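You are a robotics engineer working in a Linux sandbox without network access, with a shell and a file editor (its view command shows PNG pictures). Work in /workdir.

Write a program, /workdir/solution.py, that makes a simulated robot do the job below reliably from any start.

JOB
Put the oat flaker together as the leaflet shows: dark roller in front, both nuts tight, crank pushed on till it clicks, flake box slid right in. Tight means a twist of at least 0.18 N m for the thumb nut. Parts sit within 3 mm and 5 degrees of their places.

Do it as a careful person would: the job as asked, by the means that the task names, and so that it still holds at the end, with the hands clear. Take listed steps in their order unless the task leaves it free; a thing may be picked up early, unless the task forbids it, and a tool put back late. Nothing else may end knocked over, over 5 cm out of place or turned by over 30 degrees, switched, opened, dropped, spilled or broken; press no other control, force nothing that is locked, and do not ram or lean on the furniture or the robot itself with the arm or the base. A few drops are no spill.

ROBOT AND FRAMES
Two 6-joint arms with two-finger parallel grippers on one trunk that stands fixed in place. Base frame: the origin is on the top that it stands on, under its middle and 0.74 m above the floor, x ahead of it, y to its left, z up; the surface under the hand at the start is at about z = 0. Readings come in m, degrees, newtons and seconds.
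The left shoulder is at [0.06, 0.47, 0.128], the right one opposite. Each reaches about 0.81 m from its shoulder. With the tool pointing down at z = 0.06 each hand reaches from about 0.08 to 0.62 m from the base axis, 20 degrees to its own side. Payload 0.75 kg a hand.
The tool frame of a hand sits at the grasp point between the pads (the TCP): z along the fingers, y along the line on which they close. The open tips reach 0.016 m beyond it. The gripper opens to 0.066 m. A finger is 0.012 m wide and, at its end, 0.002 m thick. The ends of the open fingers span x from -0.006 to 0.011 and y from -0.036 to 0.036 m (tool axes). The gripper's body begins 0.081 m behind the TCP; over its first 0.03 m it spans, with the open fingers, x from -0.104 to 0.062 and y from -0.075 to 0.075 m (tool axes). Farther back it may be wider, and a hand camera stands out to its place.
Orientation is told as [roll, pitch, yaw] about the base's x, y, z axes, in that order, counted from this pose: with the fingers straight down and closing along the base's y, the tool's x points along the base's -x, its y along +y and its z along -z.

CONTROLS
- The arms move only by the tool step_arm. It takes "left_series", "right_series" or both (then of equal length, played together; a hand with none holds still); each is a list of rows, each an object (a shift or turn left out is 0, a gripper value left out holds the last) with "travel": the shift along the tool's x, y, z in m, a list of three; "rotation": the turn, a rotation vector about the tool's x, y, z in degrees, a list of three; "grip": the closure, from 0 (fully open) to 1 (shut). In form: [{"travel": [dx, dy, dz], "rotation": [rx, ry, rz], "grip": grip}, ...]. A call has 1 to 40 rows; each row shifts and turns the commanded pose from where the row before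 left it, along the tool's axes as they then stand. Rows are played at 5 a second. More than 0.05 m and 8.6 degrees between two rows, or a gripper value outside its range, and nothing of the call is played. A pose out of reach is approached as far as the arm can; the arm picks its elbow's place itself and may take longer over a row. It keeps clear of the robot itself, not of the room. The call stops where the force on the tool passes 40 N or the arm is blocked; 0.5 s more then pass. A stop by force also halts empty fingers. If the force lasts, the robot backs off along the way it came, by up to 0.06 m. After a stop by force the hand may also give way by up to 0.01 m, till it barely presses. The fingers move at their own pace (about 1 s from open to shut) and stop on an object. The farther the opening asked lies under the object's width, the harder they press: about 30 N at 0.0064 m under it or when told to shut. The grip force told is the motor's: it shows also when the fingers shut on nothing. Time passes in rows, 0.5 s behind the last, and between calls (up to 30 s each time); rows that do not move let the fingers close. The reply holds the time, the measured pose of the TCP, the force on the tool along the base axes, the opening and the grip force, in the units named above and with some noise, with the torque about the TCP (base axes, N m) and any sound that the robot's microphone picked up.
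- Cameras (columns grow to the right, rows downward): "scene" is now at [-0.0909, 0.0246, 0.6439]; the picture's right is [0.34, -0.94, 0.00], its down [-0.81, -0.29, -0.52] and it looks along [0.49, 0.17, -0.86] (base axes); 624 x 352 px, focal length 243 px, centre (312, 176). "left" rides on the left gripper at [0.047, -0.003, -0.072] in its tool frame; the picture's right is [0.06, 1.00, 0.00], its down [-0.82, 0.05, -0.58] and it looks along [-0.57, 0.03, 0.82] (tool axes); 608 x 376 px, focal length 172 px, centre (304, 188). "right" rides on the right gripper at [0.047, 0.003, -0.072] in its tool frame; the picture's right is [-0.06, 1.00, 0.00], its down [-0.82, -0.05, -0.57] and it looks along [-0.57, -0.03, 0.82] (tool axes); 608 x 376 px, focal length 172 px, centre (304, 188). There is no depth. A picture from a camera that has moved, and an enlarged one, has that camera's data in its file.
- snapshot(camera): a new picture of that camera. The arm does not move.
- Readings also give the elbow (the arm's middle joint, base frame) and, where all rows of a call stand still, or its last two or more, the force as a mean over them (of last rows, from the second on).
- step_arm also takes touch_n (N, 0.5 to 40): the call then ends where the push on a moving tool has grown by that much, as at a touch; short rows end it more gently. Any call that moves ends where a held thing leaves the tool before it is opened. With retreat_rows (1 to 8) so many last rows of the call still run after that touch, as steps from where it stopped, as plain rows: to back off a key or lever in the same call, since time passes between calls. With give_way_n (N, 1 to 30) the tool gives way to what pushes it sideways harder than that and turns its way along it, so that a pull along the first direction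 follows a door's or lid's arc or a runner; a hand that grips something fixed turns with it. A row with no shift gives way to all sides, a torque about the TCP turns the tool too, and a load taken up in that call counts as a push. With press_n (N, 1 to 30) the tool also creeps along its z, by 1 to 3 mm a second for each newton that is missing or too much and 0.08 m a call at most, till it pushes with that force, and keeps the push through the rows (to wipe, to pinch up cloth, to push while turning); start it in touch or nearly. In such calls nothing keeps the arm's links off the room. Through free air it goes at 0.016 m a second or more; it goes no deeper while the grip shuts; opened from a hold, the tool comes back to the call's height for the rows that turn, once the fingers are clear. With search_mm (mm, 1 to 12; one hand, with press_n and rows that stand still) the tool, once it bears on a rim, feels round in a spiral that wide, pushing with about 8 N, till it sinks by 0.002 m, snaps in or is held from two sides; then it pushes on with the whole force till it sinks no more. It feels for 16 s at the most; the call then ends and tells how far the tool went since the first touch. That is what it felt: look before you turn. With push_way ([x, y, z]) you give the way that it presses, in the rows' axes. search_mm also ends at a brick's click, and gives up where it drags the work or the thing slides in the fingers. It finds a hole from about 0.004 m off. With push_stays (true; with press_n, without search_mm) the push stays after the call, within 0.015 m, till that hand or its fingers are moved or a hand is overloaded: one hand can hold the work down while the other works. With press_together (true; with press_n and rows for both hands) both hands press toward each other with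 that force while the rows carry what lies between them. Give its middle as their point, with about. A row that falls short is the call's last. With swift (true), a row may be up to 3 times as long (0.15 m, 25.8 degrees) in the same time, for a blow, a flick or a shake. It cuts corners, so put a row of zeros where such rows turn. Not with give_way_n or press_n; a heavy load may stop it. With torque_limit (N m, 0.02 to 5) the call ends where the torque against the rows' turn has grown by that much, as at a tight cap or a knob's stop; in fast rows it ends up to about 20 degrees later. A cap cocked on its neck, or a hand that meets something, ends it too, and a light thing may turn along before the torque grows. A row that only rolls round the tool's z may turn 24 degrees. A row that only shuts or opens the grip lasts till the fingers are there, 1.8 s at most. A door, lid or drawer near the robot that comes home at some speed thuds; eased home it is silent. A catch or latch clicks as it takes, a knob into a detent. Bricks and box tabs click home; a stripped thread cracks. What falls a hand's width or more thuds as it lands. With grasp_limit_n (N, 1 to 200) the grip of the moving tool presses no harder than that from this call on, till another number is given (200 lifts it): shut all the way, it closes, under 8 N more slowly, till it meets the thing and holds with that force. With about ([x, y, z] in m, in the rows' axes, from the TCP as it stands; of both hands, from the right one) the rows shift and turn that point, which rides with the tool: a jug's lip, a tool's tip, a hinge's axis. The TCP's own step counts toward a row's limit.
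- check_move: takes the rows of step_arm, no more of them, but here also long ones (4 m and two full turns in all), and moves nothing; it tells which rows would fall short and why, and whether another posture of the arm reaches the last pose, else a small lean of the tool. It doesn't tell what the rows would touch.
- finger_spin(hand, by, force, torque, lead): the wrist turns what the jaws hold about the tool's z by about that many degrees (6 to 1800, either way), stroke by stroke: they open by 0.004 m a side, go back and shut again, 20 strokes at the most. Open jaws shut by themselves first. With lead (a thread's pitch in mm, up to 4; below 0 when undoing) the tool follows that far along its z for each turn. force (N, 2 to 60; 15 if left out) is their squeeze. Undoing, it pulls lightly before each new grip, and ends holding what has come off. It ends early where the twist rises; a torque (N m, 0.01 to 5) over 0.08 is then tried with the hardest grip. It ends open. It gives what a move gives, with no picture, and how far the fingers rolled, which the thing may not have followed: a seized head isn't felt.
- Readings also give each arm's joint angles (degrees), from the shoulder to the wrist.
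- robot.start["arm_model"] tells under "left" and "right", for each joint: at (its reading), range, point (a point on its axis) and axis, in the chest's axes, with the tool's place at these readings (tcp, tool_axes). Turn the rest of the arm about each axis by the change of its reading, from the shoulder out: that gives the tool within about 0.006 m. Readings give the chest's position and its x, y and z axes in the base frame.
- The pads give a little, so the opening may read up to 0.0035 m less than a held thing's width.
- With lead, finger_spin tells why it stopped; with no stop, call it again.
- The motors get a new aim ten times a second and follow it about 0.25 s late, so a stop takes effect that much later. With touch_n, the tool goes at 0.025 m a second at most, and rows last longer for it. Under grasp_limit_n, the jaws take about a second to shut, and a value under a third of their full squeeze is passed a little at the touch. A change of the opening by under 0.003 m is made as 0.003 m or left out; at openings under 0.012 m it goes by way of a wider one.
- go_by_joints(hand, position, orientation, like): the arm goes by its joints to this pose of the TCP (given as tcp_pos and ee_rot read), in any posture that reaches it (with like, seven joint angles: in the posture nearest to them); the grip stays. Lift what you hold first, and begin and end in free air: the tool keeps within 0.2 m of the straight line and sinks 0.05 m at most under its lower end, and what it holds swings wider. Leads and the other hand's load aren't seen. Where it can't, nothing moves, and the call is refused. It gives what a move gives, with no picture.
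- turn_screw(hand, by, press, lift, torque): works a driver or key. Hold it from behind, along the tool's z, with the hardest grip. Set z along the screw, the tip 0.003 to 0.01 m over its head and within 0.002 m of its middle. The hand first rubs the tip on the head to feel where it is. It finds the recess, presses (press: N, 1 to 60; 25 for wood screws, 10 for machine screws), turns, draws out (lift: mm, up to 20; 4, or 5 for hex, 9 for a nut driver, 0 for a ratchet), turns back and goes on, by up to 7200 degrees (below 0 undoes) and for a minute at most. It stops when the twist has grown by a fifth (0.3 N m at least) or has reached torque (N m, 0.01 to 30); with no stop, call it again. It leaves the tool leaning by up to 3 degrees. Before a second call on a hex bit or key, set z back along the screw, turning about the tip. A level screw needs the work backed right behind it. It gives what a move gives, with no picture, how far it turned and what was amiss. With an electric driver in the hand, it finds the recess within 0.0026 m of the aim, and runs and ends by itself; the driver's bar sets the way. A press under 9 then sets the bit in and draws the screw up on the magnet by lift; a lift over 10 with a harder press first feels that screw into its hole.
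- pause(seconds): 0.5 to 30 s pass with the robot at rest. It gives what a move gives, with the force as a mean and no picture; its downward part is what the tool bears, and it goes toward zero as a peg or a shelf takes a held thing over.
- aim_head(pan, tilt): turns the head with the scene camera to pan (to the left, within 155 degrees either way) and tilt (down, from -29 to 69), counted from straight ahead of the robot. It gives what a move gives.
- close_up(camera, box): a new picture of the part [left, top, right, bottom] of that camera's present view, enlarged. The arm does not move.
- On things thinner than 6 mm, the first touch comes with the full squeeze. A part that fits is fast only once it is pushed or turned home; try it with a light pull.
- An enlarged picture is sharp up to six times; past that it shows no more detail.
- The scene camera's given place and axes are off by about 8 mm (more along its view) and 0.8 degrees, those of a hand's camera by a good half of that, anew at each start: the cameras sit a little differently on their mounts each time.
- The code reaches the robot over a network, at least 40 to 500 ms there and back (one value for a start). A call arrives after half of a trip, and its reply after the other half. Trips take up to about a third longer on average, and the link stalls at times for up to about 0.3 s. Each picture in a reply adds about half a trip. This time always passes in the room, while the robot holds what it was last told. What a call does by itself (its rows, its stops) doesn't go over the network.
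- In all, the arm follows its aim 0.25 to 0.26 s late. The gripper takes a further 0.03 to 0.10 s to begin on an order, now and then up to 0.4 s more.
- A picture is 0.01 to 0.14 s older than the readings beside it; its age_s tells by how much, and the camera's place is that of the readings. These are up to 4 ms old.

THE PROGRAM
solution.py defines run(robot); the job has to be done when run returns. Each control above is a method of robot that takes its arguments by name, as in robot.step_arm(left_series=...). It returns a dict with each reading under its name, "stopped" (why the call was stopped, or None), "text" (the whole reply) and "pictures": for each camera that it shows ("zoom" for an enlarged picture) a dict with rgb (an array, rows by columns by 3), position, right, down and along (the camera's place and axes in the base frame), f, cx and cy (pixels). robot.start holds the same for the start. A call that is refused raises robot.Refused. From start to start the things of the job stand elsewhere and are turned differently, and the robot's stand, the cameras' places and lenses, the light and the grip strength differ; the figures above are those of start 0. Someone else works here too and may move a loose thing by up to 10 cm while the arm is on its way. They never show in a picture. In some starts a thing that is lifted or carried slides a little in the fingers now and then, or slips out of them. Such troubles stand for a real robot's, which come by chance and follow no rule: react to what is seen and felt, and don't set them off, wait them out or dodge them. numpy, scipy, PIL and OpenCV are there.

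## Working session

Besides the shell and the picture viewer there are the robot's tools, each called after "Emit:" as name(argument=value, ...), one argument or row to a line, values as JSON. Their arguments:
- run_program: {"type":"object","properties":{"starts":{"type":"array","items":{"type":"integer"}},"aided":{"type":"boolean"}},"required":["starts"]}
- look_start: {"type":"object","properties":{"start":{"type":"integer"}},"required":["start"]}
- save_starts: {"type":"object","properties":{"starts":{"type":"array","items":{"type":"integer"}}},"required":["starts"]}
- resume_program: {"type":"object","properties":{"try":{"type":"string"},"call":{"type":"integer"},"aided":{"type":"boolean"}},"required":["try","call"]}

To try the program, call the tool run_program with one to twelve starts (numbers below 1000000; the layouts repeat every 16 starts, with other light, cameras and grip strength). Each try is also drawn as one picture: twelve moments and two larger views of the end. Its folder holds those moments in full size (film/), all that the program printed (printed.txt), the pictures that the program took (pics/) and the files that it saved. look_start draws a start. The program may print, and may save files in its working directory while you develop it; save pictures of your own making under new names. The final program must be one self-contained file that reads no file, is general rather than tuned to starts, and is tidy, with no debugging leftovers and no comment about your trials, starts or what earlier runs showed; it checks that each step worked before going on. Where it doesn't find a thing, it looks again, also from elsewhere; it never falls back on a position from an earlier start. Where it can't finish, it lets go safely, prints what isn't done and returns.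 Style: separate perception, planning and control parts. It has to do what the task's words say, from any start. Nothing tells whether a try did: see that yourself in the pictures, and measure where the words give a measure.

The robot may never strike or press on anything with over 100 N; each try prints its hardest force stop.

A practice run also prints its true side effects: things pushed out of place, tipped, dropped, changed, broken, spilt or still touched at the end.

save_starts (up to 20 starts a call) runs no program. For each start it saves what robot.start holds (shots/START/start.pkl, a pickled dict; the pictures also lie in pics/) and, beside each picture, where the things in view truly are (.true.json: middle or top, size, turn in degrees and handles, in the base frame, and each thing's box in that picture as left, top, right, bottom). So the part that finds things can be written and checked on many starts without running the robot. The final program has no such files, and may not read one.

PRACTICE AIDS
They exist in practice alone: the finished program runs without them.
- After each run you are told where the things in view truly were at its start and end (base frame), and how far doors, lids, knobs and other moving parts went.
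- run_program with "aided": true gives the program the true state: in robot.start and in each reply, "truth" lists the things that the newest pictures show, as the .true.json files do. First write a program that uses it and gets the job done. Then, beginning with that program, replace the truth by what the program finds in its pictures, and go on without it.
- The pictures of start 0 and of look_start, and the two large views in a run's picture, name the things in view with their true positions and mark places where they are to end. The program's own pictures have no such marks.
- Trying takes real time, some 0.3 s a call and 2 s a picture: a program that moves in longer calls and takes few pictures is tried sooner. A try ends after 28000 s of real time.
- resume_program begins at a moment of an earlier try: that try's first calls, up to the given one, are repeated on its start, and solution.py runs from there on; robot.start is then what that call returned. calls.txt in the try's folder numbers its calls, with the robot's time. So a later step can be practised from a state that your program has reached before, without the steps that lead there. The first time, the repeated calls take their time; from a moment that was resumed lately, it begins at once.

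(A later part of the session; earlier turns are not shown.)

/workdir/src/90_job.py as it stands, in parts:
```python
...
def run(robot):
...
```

Emit:
run_program(
  starts=[82,83,85,86,88,89],
)

```text
start 82: the program ran to its end; ended at 1221 s after 646 calls; force stops 0; side effects: none; picture: runs/066_start82/film.png
truly, at the start (base frame, m): dark drive roller middle [0.307, 0.231, 0.026], turned -172.0 degrees; pale roller middle [0.381, 0.251, 0.026], turned -172.0 degrees; bearing keeper middle [0.106, 0.106, 0.024], turned 170.0 degrees; bearing keeper middle [0.463, 0.029, 0.024], turned 119.0 degrees; hopper middle [0.489, -0.099, 0.028], turned 58.0 degrees; flake box middle [0.356, 0.482, 0.022], turned -13.0 degrees; thumb nut middle [0.142, -0.188, 0.007], turned -61.0 degrees; thumb nut middle [0.339, -0.154, 0.007], turned 14.0 degrees; crank middle [0.231, -0.079, 0.01], turned -31.0 degrees; roller rest middle [0.342, 0.245, 0.006], turned -82.0 degrees; leaflet middle [0.579, 0.313, 0.133], turned -88.0 degrees
truly, at the end (base frame, m): hopper middle [0.32, 0.1, 0.18], turned -90.0 degrees; flake box middle [0.293, 0.098, 0.03], turned -90.0 degrees; thumb nut middle [0.396, 0.1, 0.164], turned 72.0 degrees; thumb nut middle [0.244, 0.1, 0.164], turned 3.0 degrees; crank middle [0.301, 0.008, 0.067], turned 178.0 degrees; roller rest middle [0.342, 0.245, 0.006], turned -82.0 degrees; leaflet middle [0.579, 0.313, 0.133], turned -88.0 degrees; lid middle [0.67, -0.43, 0.167], turned -90.0 degrees
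The oat flaker is put together.

start 83: the program ran to its end; ended at 1249 s after 589 calls; force stops 0; side effects: none; picture: runs/066_start83/film.png
truly, at the start (base frame, m): dark drive roller middle [0.181, 0.108, 0.026], turned 176.0 degrees; pale roller middle [0.258, 0.11, 0.026], turned 176.0 degrees; bearing keeper middle [0.275, 0.267, 0.024], turned 50.0 degrees; bearing keeper middle [0.372, 0.256, 0.024], turned -21.0 degrees; hopper middle [0.423, -0.245, 0.028], turned 110.0 degrees; flake box middle [0.14, 0.29, 0.022], turned -55.0 degrees; thumb nut middle [0.192, -0.28, 0.007], turned -64.0 degrees; thumb nut middle [0.274, -0.342, 0.007], turned -51.0 degrees; crank middle [0.102, -0.183, 0.01], turned 16.0 degrees; roller rest middle [0.218, 0.113, 0.006], turned -94.0 degrees; leaflet middle [0.528, 0.095, 0.133], turned -94.0 degrees
truly, at the end (base frame, m): bearing keeper middle [0.271, -0.01, 0.128], turned -90.0 degrees; bearing keeper middle [0.27, -0.089, 0.128], turned 90.0 degrees; hopper middle [0.269, -0.05, 0.18], turned 90.0 degrees; flake box middle [0.243, -0.048, 0.03], turned -90.0 degrees; thumb nut middle [0.194, -0.05, 0.164], turned -168.0 degrees; thumb nut middle [0.346, -0.05, 0.164], turned 70.0 degrees; crank middle [0.253, -0.142, 0.067], turned 1.0 degrees; lid middle [0.62, -0.58, 0.167], turned -90.0 degrees; roller rest middle [0.22, 0.113, 0.006], turned -94.0 degrees; glass storage jar middle [0.62, -0.58, 0.082], turned -90.0 degrees
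The oat flaker is put together.

start 85: the program ran to its end; ended at 1172 s after 608 calls; force stops 0; side effects: none; picture: runs/066_start85/film.png
truly, at the start (base frame, m): dark drive roller middle [0.121, 0.246, 0.026], turned -180.0 degrees; pale roller middle [0.197, 0.255, 0.026], turned -180.0 degrees; bearing keeper middle [0.488, 0.135, 0.024], turned -11.0 degrees; bearing keeper middle [0.378, 0.361, 0.024], turned 119.0 degrees; hopper middle [0.526, -0.071, 0.028], turned -28.0 degrees; flake box middle [0.318, 0.47, 0.022], turned 73.0 degrees; thumb nut middle [0.201, -0.105, 0.007], turned 31.0 degrees; thumb nut middle [0.361, -0.091, 0.007], turned -132.0 degrees; crank middle [0.117, 0.025, 0.01], turned 23.0 degrees; roller rest middle [0.158, 0.255, 0.006], turned -90.0 degrees; lid middle [0.67, -0.43, 0.167], turned -90.0 degrees
truly, at the end (base frame, m): hopper middle [0.319, 0.1, 0.18], turned -90.0 degrees; flake box middle [0.293, 0.099, 0.03], turned -90.0 degrees; thumb nut middle [0.396, 0.1, 0.164], turned -44.0 degrees; thumb nut middle [0.244, 0.1, 0.164], turned 122.0 degrees; crank middle [0.3, 0.008, 0.067], turned 180.0 degrees; roller rest middle [0.158, 0.255, 0.006], turned -90.0 degrees; lid middle [0.67, -0.43, 0.167], turned -90.0 degrees; leaflet middle [0.649, 0.36, 0.133], turned -90.0 degrees
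The oat flaker is put together.

start 86: the program ran to its end; ended at 1471 s after 677 calls; force stops 0; side effects: none; picture: runs/066_start86/film.png
truly, at the start (base frame, m): dark drive roller middle [0.381, 0.199, 0.026], turned -152.0 degrees; pale roller middle [0.444, 0.243, 0.026], turned -152.0 degrees; bearing keeper middle [0.196, 0.161, 0.024], turned 101.0 degrees; bearing keeper middle [0.558, 0.122, 0.024], turned 33.0 degrees; hopper middle [0.553, -0.073, 0.028], turned 130.0 degrees; flake box middle [0.305, 0.494, 0.022], turned 180.0 degrees; thumb nut middle [0.318, -0.208, 0.007], turned -104.0 degrees; thumb nut middle [0.27, -0.201, 0.007], turned -110.0 degrees; crank middle [0.147, -0.007, 0.01], turned 8.0 degrees; roller rest middle [0.409, 0.224, 0.006], turned -62.0 degrees
truly, at the end (base frame, m): dark drive roller middle [0.352, 0.043, 0.098], turned 180.0 degrees; hopper middle [0.371, 0.05, 0.18], turned -90.0 degrees; flake box middle [0.343, 0.049, 0.03], turned -90.0 degrees; thumb nut middle [0.446, 0.05, 0.164], turned -116.0 degrees; thumb nut middle [0.294, 0.05, 0.164], turned -156.0 degrees; crank middle [0.352, -0.042, 0.067], turned 1.0 degrees; roller rest middle [0.409, 0.224, 0.006], turned -61.0 degrees; leaflet middle [0.61, 0.422, 0.133], turned -88.0 degrees
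The oat flaker is put together.

start 88: the program ran to its end; ended at 1198 s after 705 calls; force stops 0; side effects: none; picture: runs/066_start88/film.png
truly, at the start (base frame, m): dark drive roller middle [0.178, 0.282, 0.026], turned 173.0 degrees; pale roller middle [0.254, 0.281, 0.026], turned 173.0 degrees; bearing keeper middle [0.401, 0.173, 0.024], turned -179.0 degrees; bearing keeper middle [0.53, 0.025, 0.024], turned -119.0 degrees; hopper middle [0.48, -0.133, 0.028], turned -13.0 degrees; flake box middle [0.266, 0.456, 0.022], turned 121.0 degrees; thumb nut middle [0.231, -0.195, 0.007], turned -105.0 degrees; thumb nut middle [0.156, -0.234, 0.007], turned -45.0 degrees; crank middle [0.16, -0.089, 0.01], turned 27.0 degrees; roller rest middle [0.215, 0.286, 0.006], turned -97.0 degrees; leaflet middle [0.57, 0.427, 0.133], turned -94.0 degrees
truly, at the end (base frame, m): dark drive roller middle [0.302, 0.044, 0.098], turned -180.0 degrees; hopper middle [0.32, 0.05, 0.18], turned 90.0 degrees; flake box middle [0.293, 0.048, 0.03], turned -90.0 degrees; thumb nut middle [0.244, 0.05, 0.164], turned -51.0 degrees; thumb nut middle [0.396, 0.05, 0.164], turned -158.0 degrees; crank middle [0.301, -0.042, 0.067], turned 180.0 degrees; roller rest middle [0.215, 0.286, 0.006], turned -97.0 degrees; leaflet middle [0.57, 0.427, 0.133], turned -94.0 degrees; lid middle [0.67, -0.48, 0.167], turned -90.0 degrees
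The oat flaker is put together.

start 89: the program ran to its end; ended at 1383 s after 620 calls; force stops 0; side effects: none; picture: runs/066_start89/film.png
truly, at the start (base frame, m): dark drive roller middle [0.216, 0.128, 0.026], turned -171.0 degrees; pale roller middle [0.289, 0.149, 0.026], turned -171.0 degrees; bearing keeper middle [0.296, -0.139, 0.024], turned 73.0 degrees; bearing keeper middle [0.383, 0.165, 0.024], turned 144.0 degrees; hopper middle [0.451, -0.207, 0.028], turned 84.0 degrees; flake box middle [0.335, 0.316, 0.022], turned 14.0 degrees; thumb nut middle [0.225, -0.212, 0.007], turned -105.0 degrees; thumb nut middle [0.286, -0.198, 0.007], turned -107.0 degrees; crank middle [0.092, -0.227, 0.01], turned 27.0 degrees
truly, at the end (base frame, m): hopper middle [0.269, -0.05, 0.18], turned -90.0 degrees; flake box middle [0.243, -0.048, 0.03], turned -90.0 degrees; thumb nut middle [0.346, -0.05, 0.164], turned 19.0 degrees; thumb nut middle [0.194, -0.05, 0.164], turned 102.0 degrees; crank middle [0.251, -0.142, 0.067], turned 179.0 degrees; roller rest middle [0.25, 0.142, 0.006], turned -81.0 degrees; lid middle [0.62, -0.58, 0.167], turned -90.0 degrees; leaflet middle [0.535, 0.15, 0.133], turned -91.0 degrees
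The oat flaker is put together.
```

Emit:
run_program(
  starts=[87,90,91,93,95,97],
)

```text
start 87: the program ran to its end; ended at 1305 s after 653 calls; force stops 0; side effects: none; picture: runs/067_start87/film.png
truly, at the start (base frame, m): dark drive roller middle [0.159, 0.179, 0.026], turned -162.0 degrees; pale roller middle [0.229, 0.211, 0.026], turned -162.0 degrees; bearing keeper middle [0.418, 0.19, 0.024], turned 87.0 degrees; bearing keeper middle [0.484, 0.236, 0.024], turned -99.0 degrees; hopper middle [0.546, -0.223, 0.028], turned 49.0 degrees; flake box middle [0.284, 0.449, 0.022], turned 154.0 degrees; thumb nut middle [0.234, -0.221, 0.007], turned -82.0 degrees; thumb nut middle [0.317, -0.236, 0.007], turned 120.0 degrees; crank middle [0.351, -0.131, 0.01], turned 21.0 degrees; roller rest middle [0.191, 0.199, 0.006], turned -72.0 degrees
truly, at the end (base frame, m): dark drive roller middle [0.351, 0.043, 0.098], turned 180.0 degrees; pale roller middle [0.388, 0.05, 0.098], turned -180.0 degrees; bearing keeper middle [0.37, 0.01, 0.128], turned -91.0 degrees; hopper middle [0.37, 0.049, 0.18], turned 90.0 degrees; flake box middle [0.343, 0.049, 0.03], turned -90.0 degrees; thumb nut middle [0.294, 0.05, 0.164], turned -180.0 degrees; thumb nut middle [0.446, 0.05, 0.164], turned 138.0 degrees; crank middle [0.351, -0.042, 0.067], turned 179.0 degrees; roller rest middle [0.191, 0.199, 0.006], turned -72.0 degrees
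The oat flaker is put together.

start 90: the program ran to its end; ended at 1345 s after 697 calls; force stops 0; side effects: none; picture: runs/067_start90/film.png
truly, at the start (base frame, m): dark drive roller middle [0.292, 0.155, 0.026], turned -157.0 degrees; pale roller middle [0.358, 0.193, 0.026], turned -157.0 degrees; bearing keeper middle [0.407, -0.143, 0.024], turned 49.0 degrees; bearing keeper middle [0.492, 0.123, 0.024], turned -10.0 degrees; hopper middle [0.216, -0.387, 0.028], turned -174.0 degrees; flake box middle [0.252, 0.354, 0.022], turned -126.0 degrees; thumb nut middle [0.375, -0.388, 0.007], turned -60.0 degrees; thumb nut middle [0.343, -0.302, 0.007], turned -81.0 degrees; crank middle [0.147, -0.125, 0.01], turned 36.0 degrees; roller rest middle [0.322, 0.177, 0.006], turned -67.0 degrees
truly, at the end (base frame, m): bearing keeper middle [0.371, -0.089, 0.128], turned -90.0 degrees; hopper middle [0.371, -0.05, 0.18], turned -90.0 degrees; flake box middle [0.343, -0.048, 0.03], turned -90.0 degrees; thumb nut middle [0.446, -0.05, 0.164], turned -157.0 degrees; thumb nut middle [0.294, -0.05, 0.164], turned -88.0 degrees; crank middle [0.353, -0.142, 0.067], turned 0.0 degrees; roller rest middle [0.322, 0.177, 0.006], turned -67.0 degrees
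The oat flaker is put together.

start 91: the program ran to its end; ended at 1524 s after 771 calls; force stops 0; side effects: none; picture: runs/067_start91/film.png
truly, at the start (base frame, m): dark drive roller middle [0.127, 0.146, 0.026], turned -176.0 degrees; pale roller middle [0.202, 0.16, 0.026], turned -176.0 degrees; bearing keeper middle [0.499, 0.081, 0.024], turned -155.0 degrees; bearing keeper middle [0.407, 0.127, 0.024], turned 68.0 degrees; hopper middle [0.452, -0.218, 0.028], turned 21.0 degrees; flake box middle [0.375, 0.337, 0.022], turned 76.0 degrees; thumb nut middle [0.34, -0.212, 0.007], turned -100.0 degrees; thumb nut middle [0.23, -0.302, 0.007], turned 69.0 degrees; crank middle [0.205, -0.205, 0.01], turned -16.0 degrees; roller rest middle [0.162, 0.157, 0.006], turned -86.0 degrees; leaflet middle [0.65, 0.23, 0.133], turned -90.0 degrees
truly, at the end (base frame, m): dark drive roller middle [0.301, -0.007, 0.098], turned 180.0 degrees; bearing keeper middle [0.321, -0.038, 0.128], turned -90.0 degrees; hopper middle [0.321, 0.001, 0.18], turned -90.0 degrees; flake box middle [0.293, -0.001, 0.03], turned -90.0 degrees; thumb nut middle [0.244, 0.0, 0.164], turned 75.0 degrees; thumb nut middle [0.396, 0.0, 0.164], turned -23.0 degrees; crank middle [0.301, -0.092, 0.067], turned 179.0 degrees; roller rest middle [0.163, 0.157, 0.006], turned -86.0 degrees; lid middle [0.67, -0.53, 0.167], turned -90.0 degrees
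The oat flaker is put together.

start 93: the program ran to its end; ended at 1327 s after 676 calls; force stops 0; side effects: none; picture: runs/067_start93/film.png
truly, at the start (base frame, m): dark drive roller middle [0.248, 0.208, 0.026], turned -171.0 degrees; pale roller middle [0.322, 0.228, 0.026], turned -171.0 degrees; bearing keeper middle [0.561, 0.097, 0.024], turned -98.0 degrees; bearing keeper middle [0.474, 0.4, 0.024], turned -31.0 degrees; hopper middle [0.538, -0.08, 0.028], turned 142.0 degrees; flake box middle [0.329, 0.412, 0.022], turned -123.0 degrees; thumb nut middle [0.202, -0.192, 0.007], turned -73.0 degrees; thumb nut middle [0.423, -0.232, 0.007], turned -55.0 degrees; crank middle [0.331, -0.142, 0.01], turned 0.0 degrees; roller rest middle [0.283, 0.222, 0.006], turned -81.0 degrees
truly, at the end (base frame, m): dark drive roller middle [0.351, 0.044, 0.098], turned 0.0 degrees; pale roller middle [0.389, 0.05, 0.098], turned -179.0 degrees; bearing keeper middle [0.37, 0.011, 0.128], turned 89.0 degrees; hopper middle [0.371, 0.05, 0.18], turned -90.0 degrees; flake box middle [0.343, 0.048, 0.03], turned -90.0 degrees; thumb nut middle [0.294, 0.05, 0.164], turned 86.0 degrees; thumb nut middle [0.446, 0.05, 0.164], turned -68.0 degrees; crank middle [0.351, -0.042, 0.067], turned 1.0 degrees; roller rest middle [0.283, 0.222, 0.006], turned -81.0 degrees; leaflet middle [0.645, 0.36, 0.133], turned -90.0 degrees
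The oat flaker is put together.

start 95: the program ran to its end; ended at 1366 s after 764 calls; force stops 0; side effects: none; picture: runs/067_start95/film.png
truly, at the start (base frame, m): dark drive roller middle [0.268, 0.265, 0.026], turned -179.0 degrees; pale roller middle [0.344, 0.275, 0.026], turned -179.0 degrees; bearing keeper middle [0.114, 0.129, 0.024], turned 134.0 degrees; bearing keeper middle [0.442, 0.196, 0.024], turned 15.0 degrees; hopper middle [0.383, -0.101, 0.028], turned -22.0 degrees; flake box middle [0.314, 0.458, 0.022], turned 12.0 degrees; thumb nut middle [0.191, -0.199, 0.007], turned 179.0 degrees; thumb nut middle [0.237, -0.203, 0.007], turned -104.0 degrees; crank middle [0.217, -0.056, 0.01], turned -32.0 degrees; roller rest middle [0.305, 0.274, 0.006], turned -89.0 degrees
truly, at the end (base frame, m): hopper middle [0.271, 0.1, 0.18], turned -90.0 degrees; flake box middle [0.243, 0.1, 0.03], turned -90.0 degrees; thumb nut middle [0.194, 0.1, 0.164], turned 119.0 degrees; thumb nut middle [0.346, 0.1, 0.164], turned -136.0 degrees; crank middle [0.251, 0.008, 0.067], turned 179.0 degrees; roller rest middle [0.305, 0.274, 0.006], turned -89.0 degrees; leaflet middle [0.593, 0.406, 0.133], turned -93.0 degrees; lid middle [0.62, -0.43, 0.167], turned -90.0 degrees; glass storage jar middle [0.62, -0.43, 0.082], turned -90.0 degrees
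The oat flaker is put together.

start 97: the program ran to its end; ended at 1383 s after 636 calls; force stops 0; side effects: none; picture: runs/067_start97/film.png
truly, at the start (base frame, m): dark drive roller middle [0.162, 0.228, 0.026], turned -158.0 degrees; pale roller middle [0.229, 0.265, 0.026], turned -158.0 degrees; bearing keeper middle [0.503, 0.252, 0.024], turned 120.0 degrees; bearing keeper middle [0.514, 0.159, 0.024], turned -126.0 degrees; hopper middle [0.442, -0.169, 0.028], turned -171.0 degrees; flake box middle [0.298, 0.465, 0.022], turned -121.0 degrees; thumb nut middle [0.321, -0.08, 0.007], turned -58.0 degrees; thumb nut middle [0.241, -0.164, 0.007], turned 146.0 degrees; crank middle [0.157, 0.036, 0.01], turned 13.0 degrees; roller rest middle [0.193, 0.25, 0.006], turned -68.0 degrees
truly, at the end (base frame, m): hopper middle [0.37, 0.1, 0.18], turned -90.0 degrees; flake box middle [0.343, 0.099, 0.03], turned -90.0 degrees; thumb nut middle [0.446, 0.1, 0.164], turned -157.0 degrees; thumb nut middle [0.294, 0.1, 0.164], turned 138.0 degrees; crank middle [0.351, 0.008, 0.067], turned 1.0 degrees; roller rest middle [0.193, 0.25, 0.006], turned -68.0 degrees
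The oat flaker is put together.
```

```bash
cd /workdir; md5sum solution.py tmp/final_v1.py; ls runs/067_start91 | head; ls runs/067_start91/pics | wc -l; ls runs/067_start91/pics | head -5; ls runs/067_start91/film; for d in runs/066_* runs/067_*; do echo $d $(awk '{print $4}' $d/calls.txt | sort | uniq -c | tr '\n' ' '); done; awk 'NF>4' runs/06[67]_*/calls.txt | head -20; cat runs/067_start91/printed.txt
```

```text
e5f2739d673bffd640395f772b7af1a0  solution.py
e5f2739d673bffd640395f772b7af1a0  tmp/final_v1.py
calls.txt
film
film.png
pics
printed.txt
solution.py
460
000_left.json
000_left.png
000_right.json
000_right.png
000_scene.json
00_0s.png
01_40s.png
02_99s.png
03_153s.png
04_244s.png
05_374s.png
06_576s.png
07_710s.png
08_843s.png
09_1044s.png
10_1284s.png
11_1524s.png
runs/066_start82 1 aim_head 67 close_up 1 pause 162 snapshot 415 step_arm
runs/066_start83 1 aim_head 51 close_up 1 pause 151 snapshot 385 step_arm
runs/066_start85 1 aim_head 58 close_up 1 pause 152 snapshot 396 step_arm
runs/066_start86 1 aim_head 66 close_up 1 pause 161 snapshot 448 step_arm
runs/066_start88 1 aim_head 58 close_up 1 pause 148 snapshot 497 step_arm
runs/066_start89 1 aim_head 49 close_up 1 pause 144 snapshot 425 step_arm
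runs/067_start87 1 aim_head 73 close_up 1 pause 157 snapshot 421 step_arm
runs/067_start90 1 aim_head 62 close_up 1 pause 164 snapshot 469 step_arm
runs/067_start91 1 aim_head 58 close_up 1 pause 169 snapshot 542 step_arm
runs/067_start93 1 aim_head 72 close_up 1 pause 175 snapshot 427 step_arm
runs/067_start95 1 aim_head 77 close_up 1 pause 182 snapshot 503 step_arm
runs/067_start97 1 aim_head 67 close_up 1 pause 155 snapshot 412 step_arm
The oat flaker is put together.
```

View /workdir/runs/067_start91/film.png

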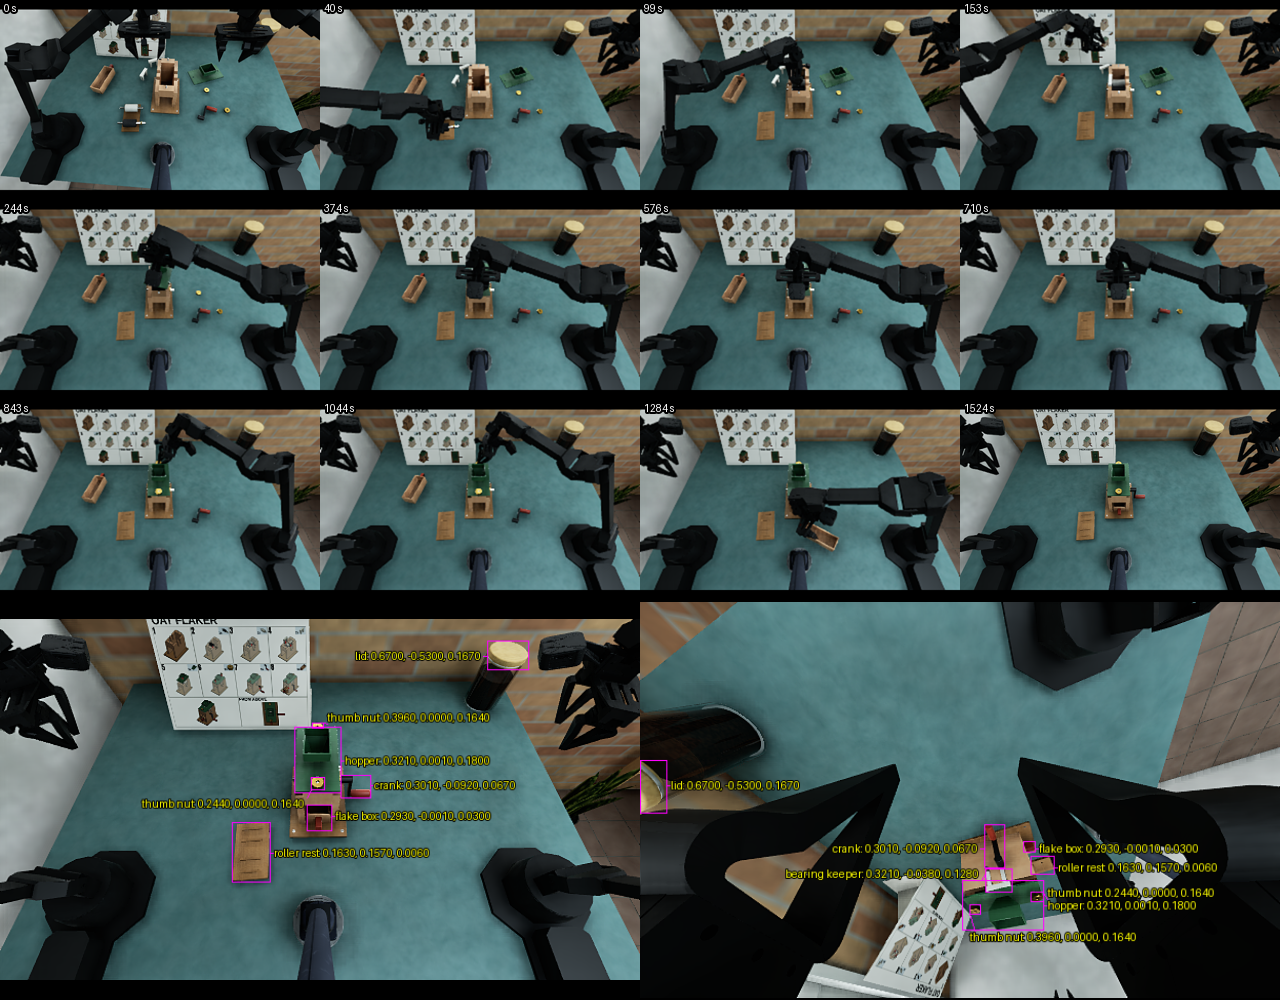

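```bash
cd /workdir; cat runs/067_start91/pics/$(ls runs/067_start91/pics | grep scene.json | sed -n 3p); echo; for d in runs/066_* runs/067_*; do echo $d $(ls $d/pics | grep scene.png | cut -d_ -f1 | tr '\n' ' '); done; echo; for d in runs/065_start7[14] runs/065_start76 runs/065_start81; do echo $d $(ls $d/pics | grep scene.png | cut -d_ -f1 | tr '\n' ' '); done
```

```text
{"position": [-0.0855, 0.0, 0.645], "right": [0.0007, -1.0, 0.0], "down": [-0.8477, -0.0006, -0.5305], "along": [0.5305, 0.0004, -0.8477], "f": 279.1, "cx": 312.0, "cy": 176.0, "age_s": 0.04}
runs/066_start82 000 005 008 020 055 081 114 162 218 223 225 441 611 652
runs/066_start83 000 005 008 020 081 110 137 184 217 377 533 570
runs/066_start85 000 005 008 019 057 093 120 122 157 224 382 562 617
runs/066_start86 000 005 008 020 054 083 126 159 225 455 646 686
runs/066_start88 000 005 008 019 056 083 110 134 154 156 209 398 666 702
runs/066_start89 000 005 008 020 085 111 135 183 215 390 577 615
runs/067_start87 000 005 008 020 058 084 117 141 215 419 623 661
runs/067_start90 000 005 008 021 084 132 164 206 221 247 424 665 708
runs/067_start91 000 005 008 018 056 087 118 156 219 510 679 716 767
runs/067_start93 000 005 008 019 056 089 118 120 169 233 414 445 447 633 683
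runs/067_start95 000 005 008 022 057 091 124 155 221 414 698 762
runs/067_start97 000 005 008 022 058 086 114 116 170 230 424 605 647

runs/065_start71 000 005 008 020 060 097 127 157 235 252 254 412 597 633 644 646
runs/065_start74 000 005 008 022 088 137 164 213 239 427 601 644
runs/065_start76 000 005 008 021 057 088 117 119 150 205 405 410 412 586 626
runs/065_start81 000 005 008 025 063 089 114 116 165 194 200 229 446 632 680
```

```bash
cd /workdir; cat > mm.py <<'EOF'
import sys,glob,cv2,numpy as np,os
def mont(run,lo,hi,out,cols=4,w=400,most=12):
    fs=[f for f in sorted(glob.glob('runs/%s/pics/*.png'%run)) if lo<=int(os.path.basename(f)[:3])<=hi and 'zoom' not in f]
    print(run,[os.path.basename(f)[:-4] for f in fs])
    if len(fs)>most: fs=fs[:1]+fs[-(most-1):]
    T=[]
    for f in fs:
        im=cv2.resize(cv2.imread(f),(w,int(w*.6)),interpolation=cv2.INTER_AREA); cv2.putText(im,run[4:]+' '+os.path.basename(f)[:-4],(4,16),0,.55,(0,255,255),2); T.append(im)
    while len(T)%cols: T.append(T[0]*0)
    return np.vstack([np.hstack(T[i:i+cols]) for i in range(0,len(T),cols)])
cv2.imwrite('tmp/a.jpg',np.vstack([mont('066_start82',218,225,0,most=4),mont('066_start88',134,156,0,most=8),mont('067_start90',206,221,0,most=8)]))
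cv2.imwrite('tmp/b.jpg',np.vstack([mont('067_start91',716,767,0,most=12),mont('067_start93',414,447,0,most=8)]))
EOF
python mm.py
```

```text
066_start82 ['218_scene', '221_right', '223_scene', '225_scene']
066_start88 ['134_scene', '138_right', '140_right', '142_right', '145_right', '147_right', '149_right', '154_scene', '156_scene']
067_start90 ['206_scene', '208_right', '210_right', '212_right', '214_right', '216_right', '218_right', '221_scene']
067_start91 ['716_scene', '719_left', '721_left', '723_left', '725_left', '727_left', '730_left', '732_left', '736_left', '740_right', '742_right', '744_right', '747_right', '750_right', '752_right', '754_right', '756_right', '758_right', '763_right', '767_scene']
067_start93 ['414_scene', '417_right', '420_right', '423_right', '426_right', '430_right', '433_right', '438_right', '443_left', '445_scene', '447_scene']
```

View /workdir/tmp/a.jpg

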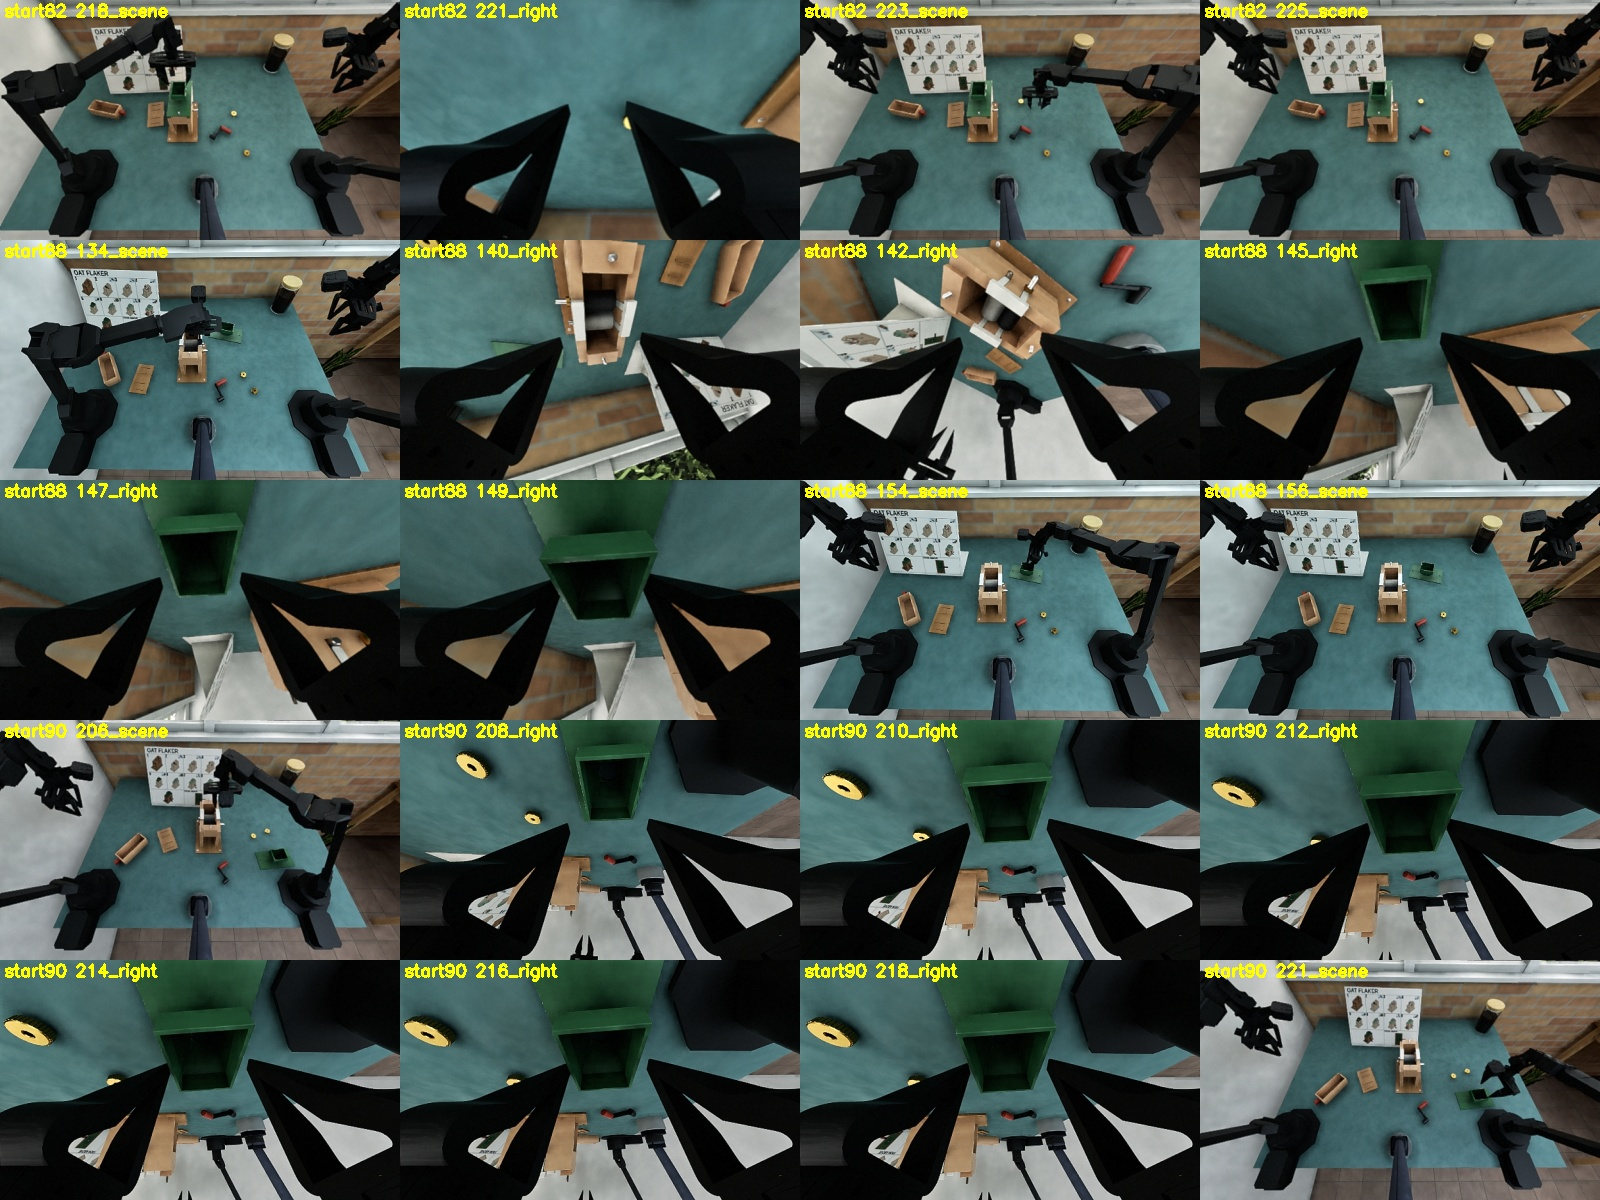

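View /workdir/tmp/b.jpg

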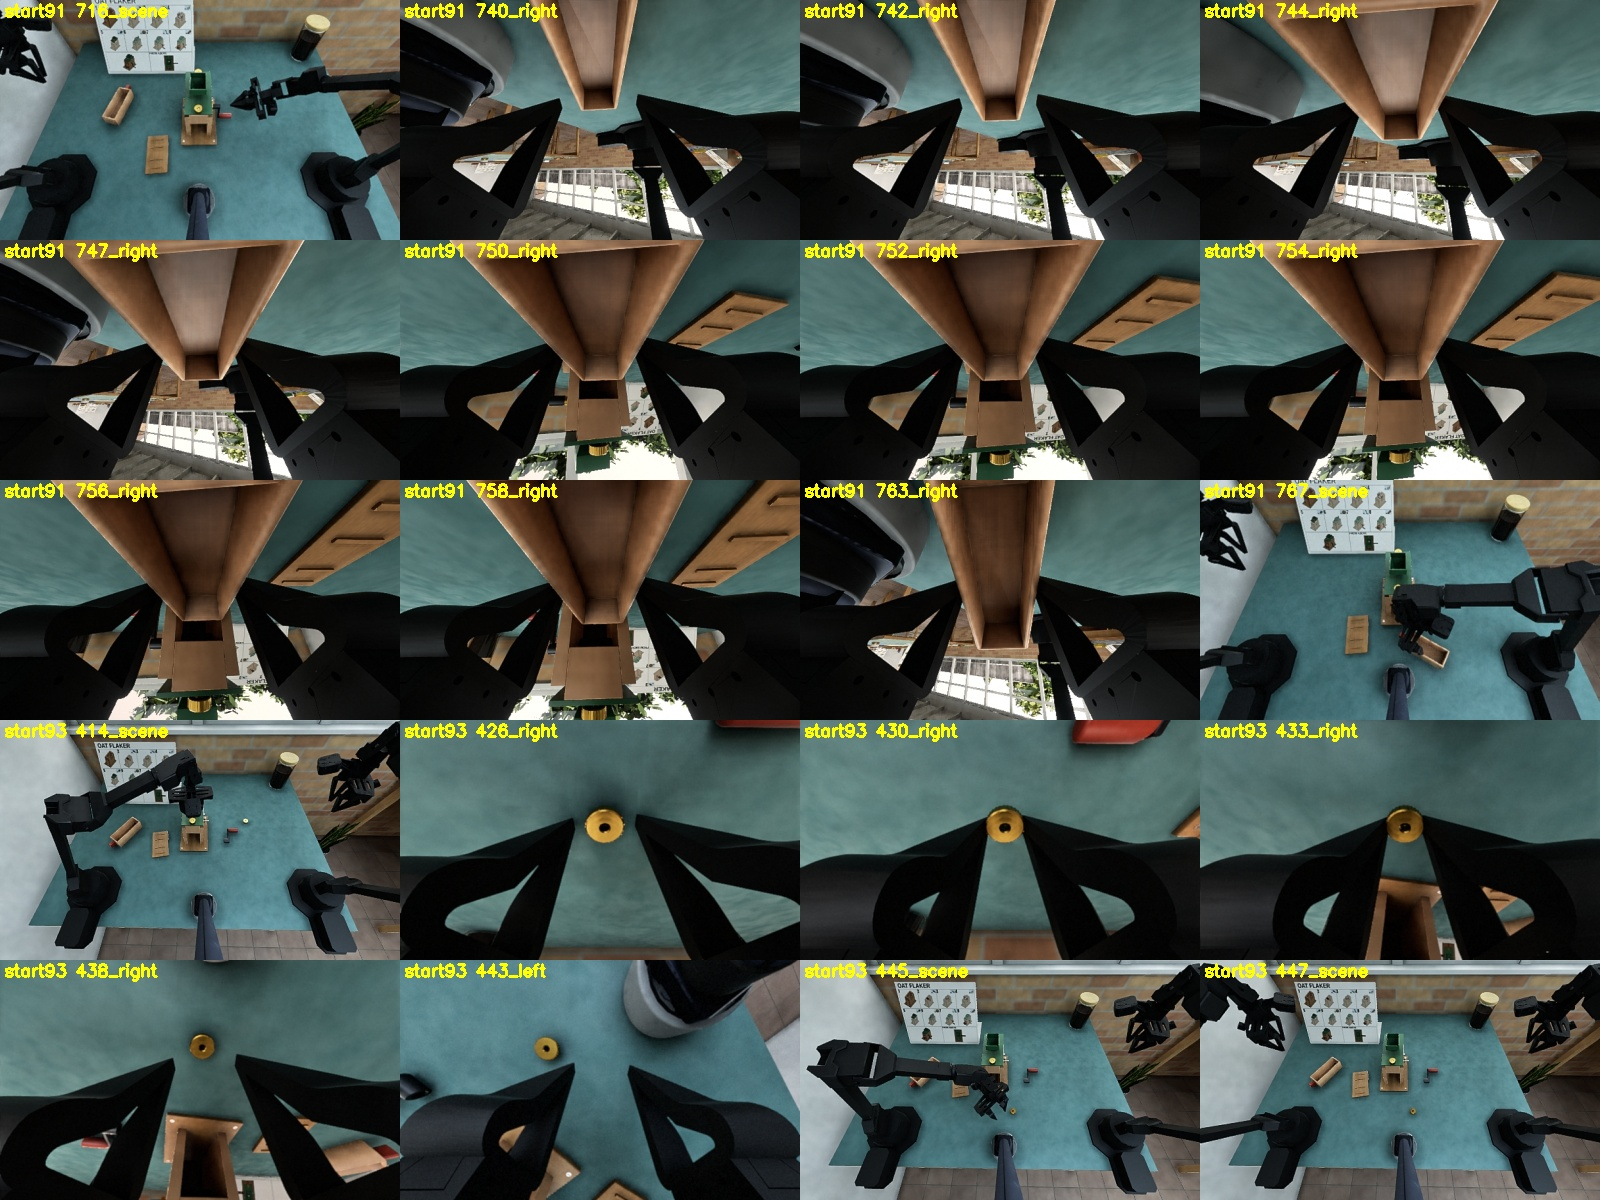

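```bash
cd /workdir && md5sum solution.py tmp/final_v1.py && wc -l solution.py && python3 -m py_compile solution.py && echo compiled && grep -nE "open\(|pickle|np\.load|imread|imwrite|truth" solution.py | head; ls -d */ | head -30
```

```text
e5f2739d673bffd640395f772b7af1a0  solution.py
e5f2739d673bffd640395f772b7af1a0  tmp/final_v1.py
2498 solution.py
compiled
__pycache__/
pics/
runs/
shots/
src/
start0/
sv/
tmp/
```

View /workdir/tmp/a.jpg

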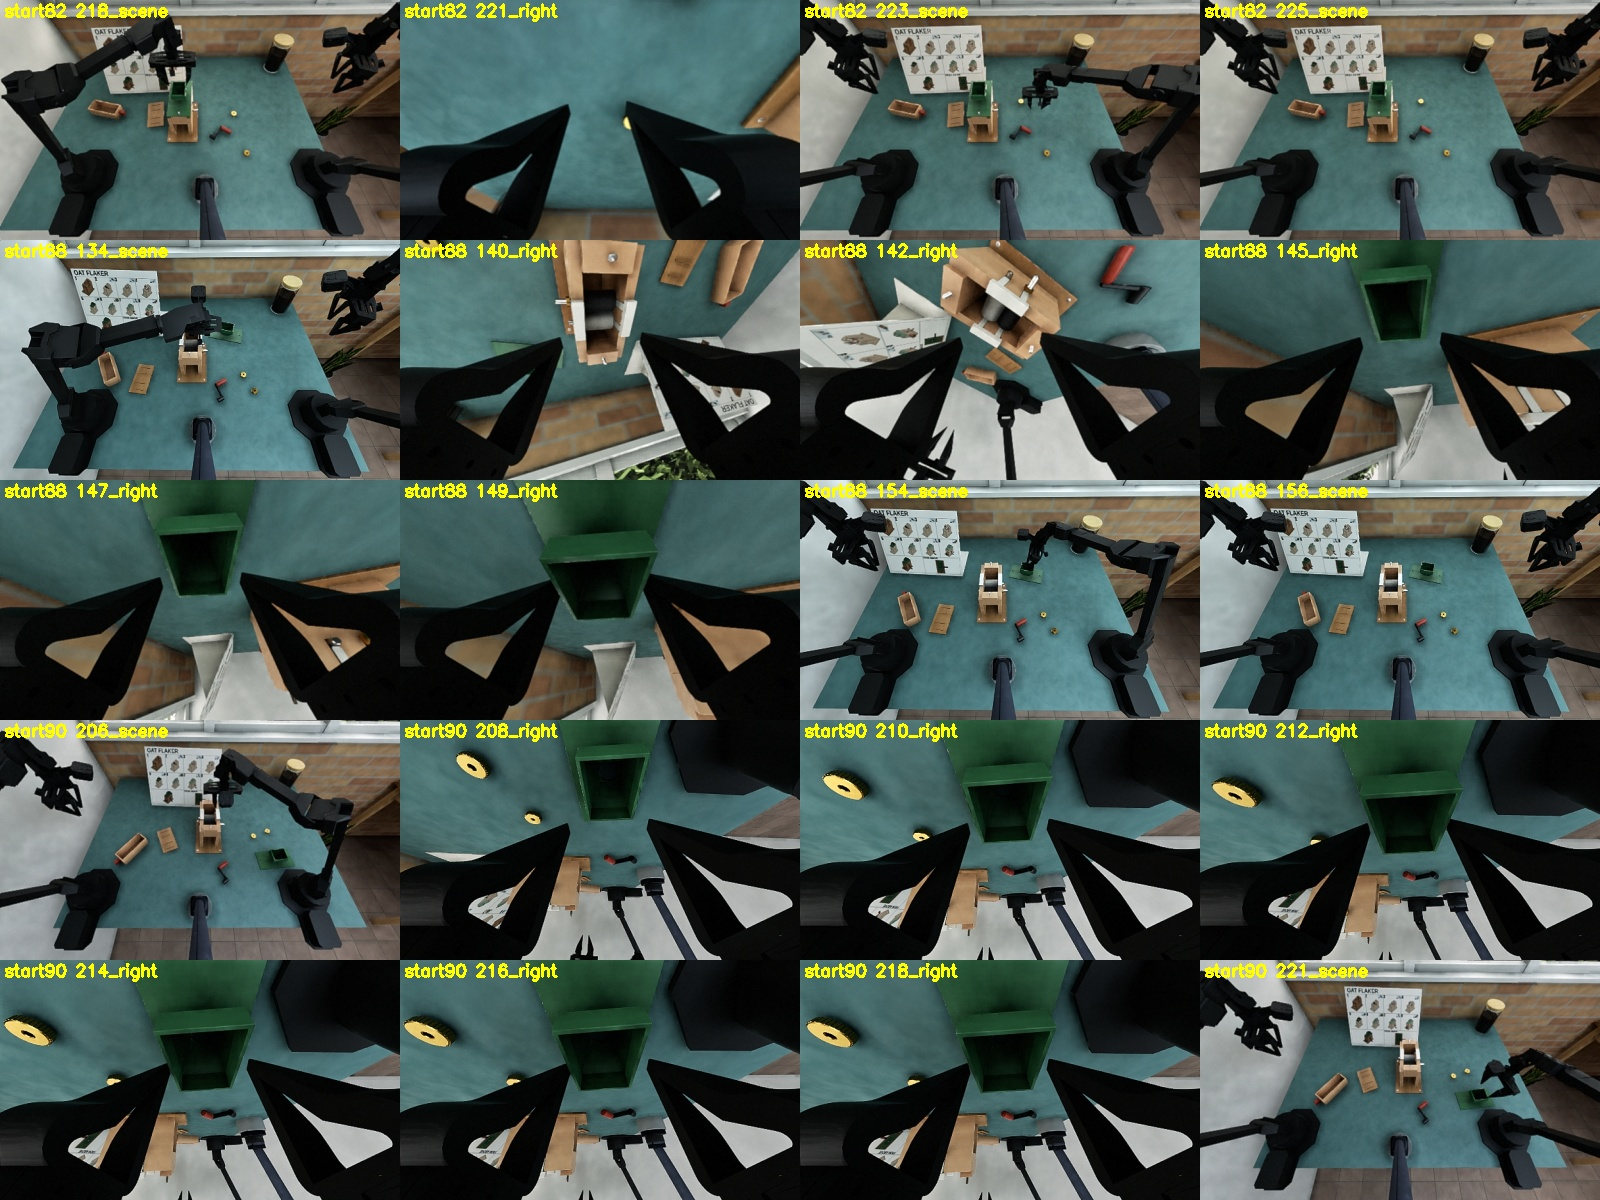

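View /workdir/tmp/b.jpg

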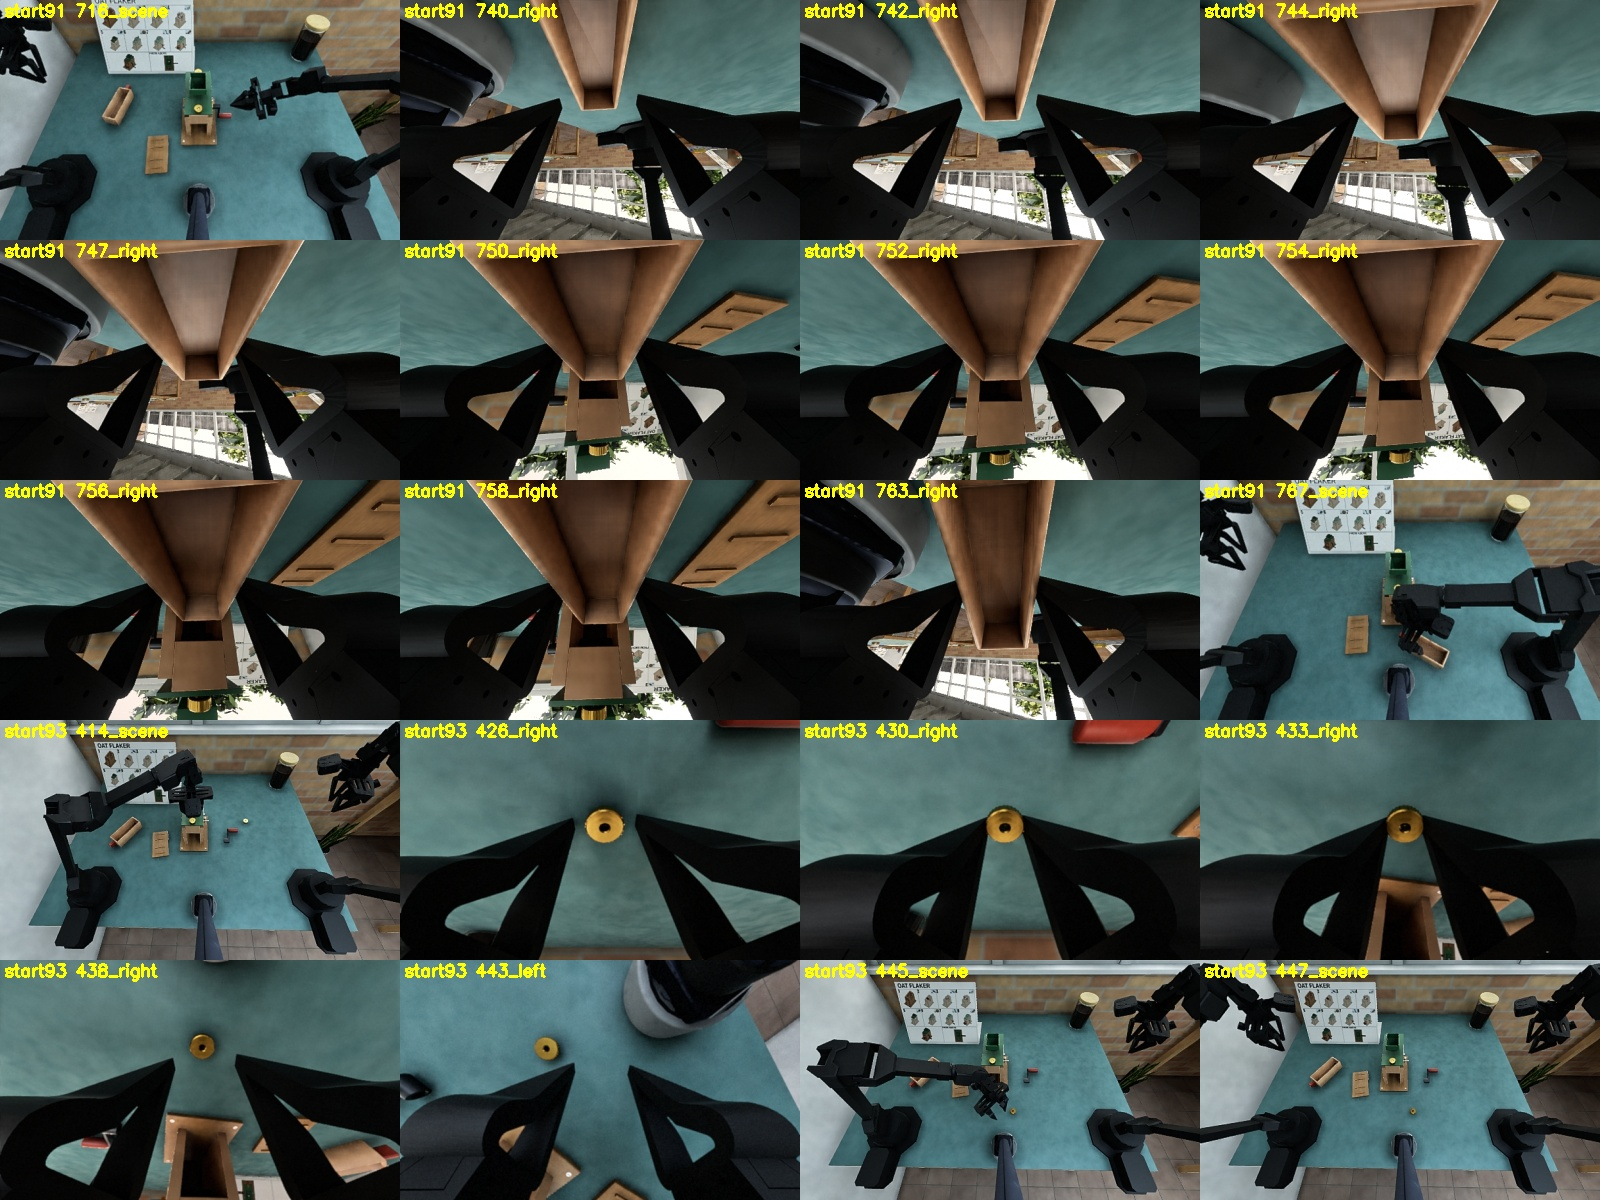

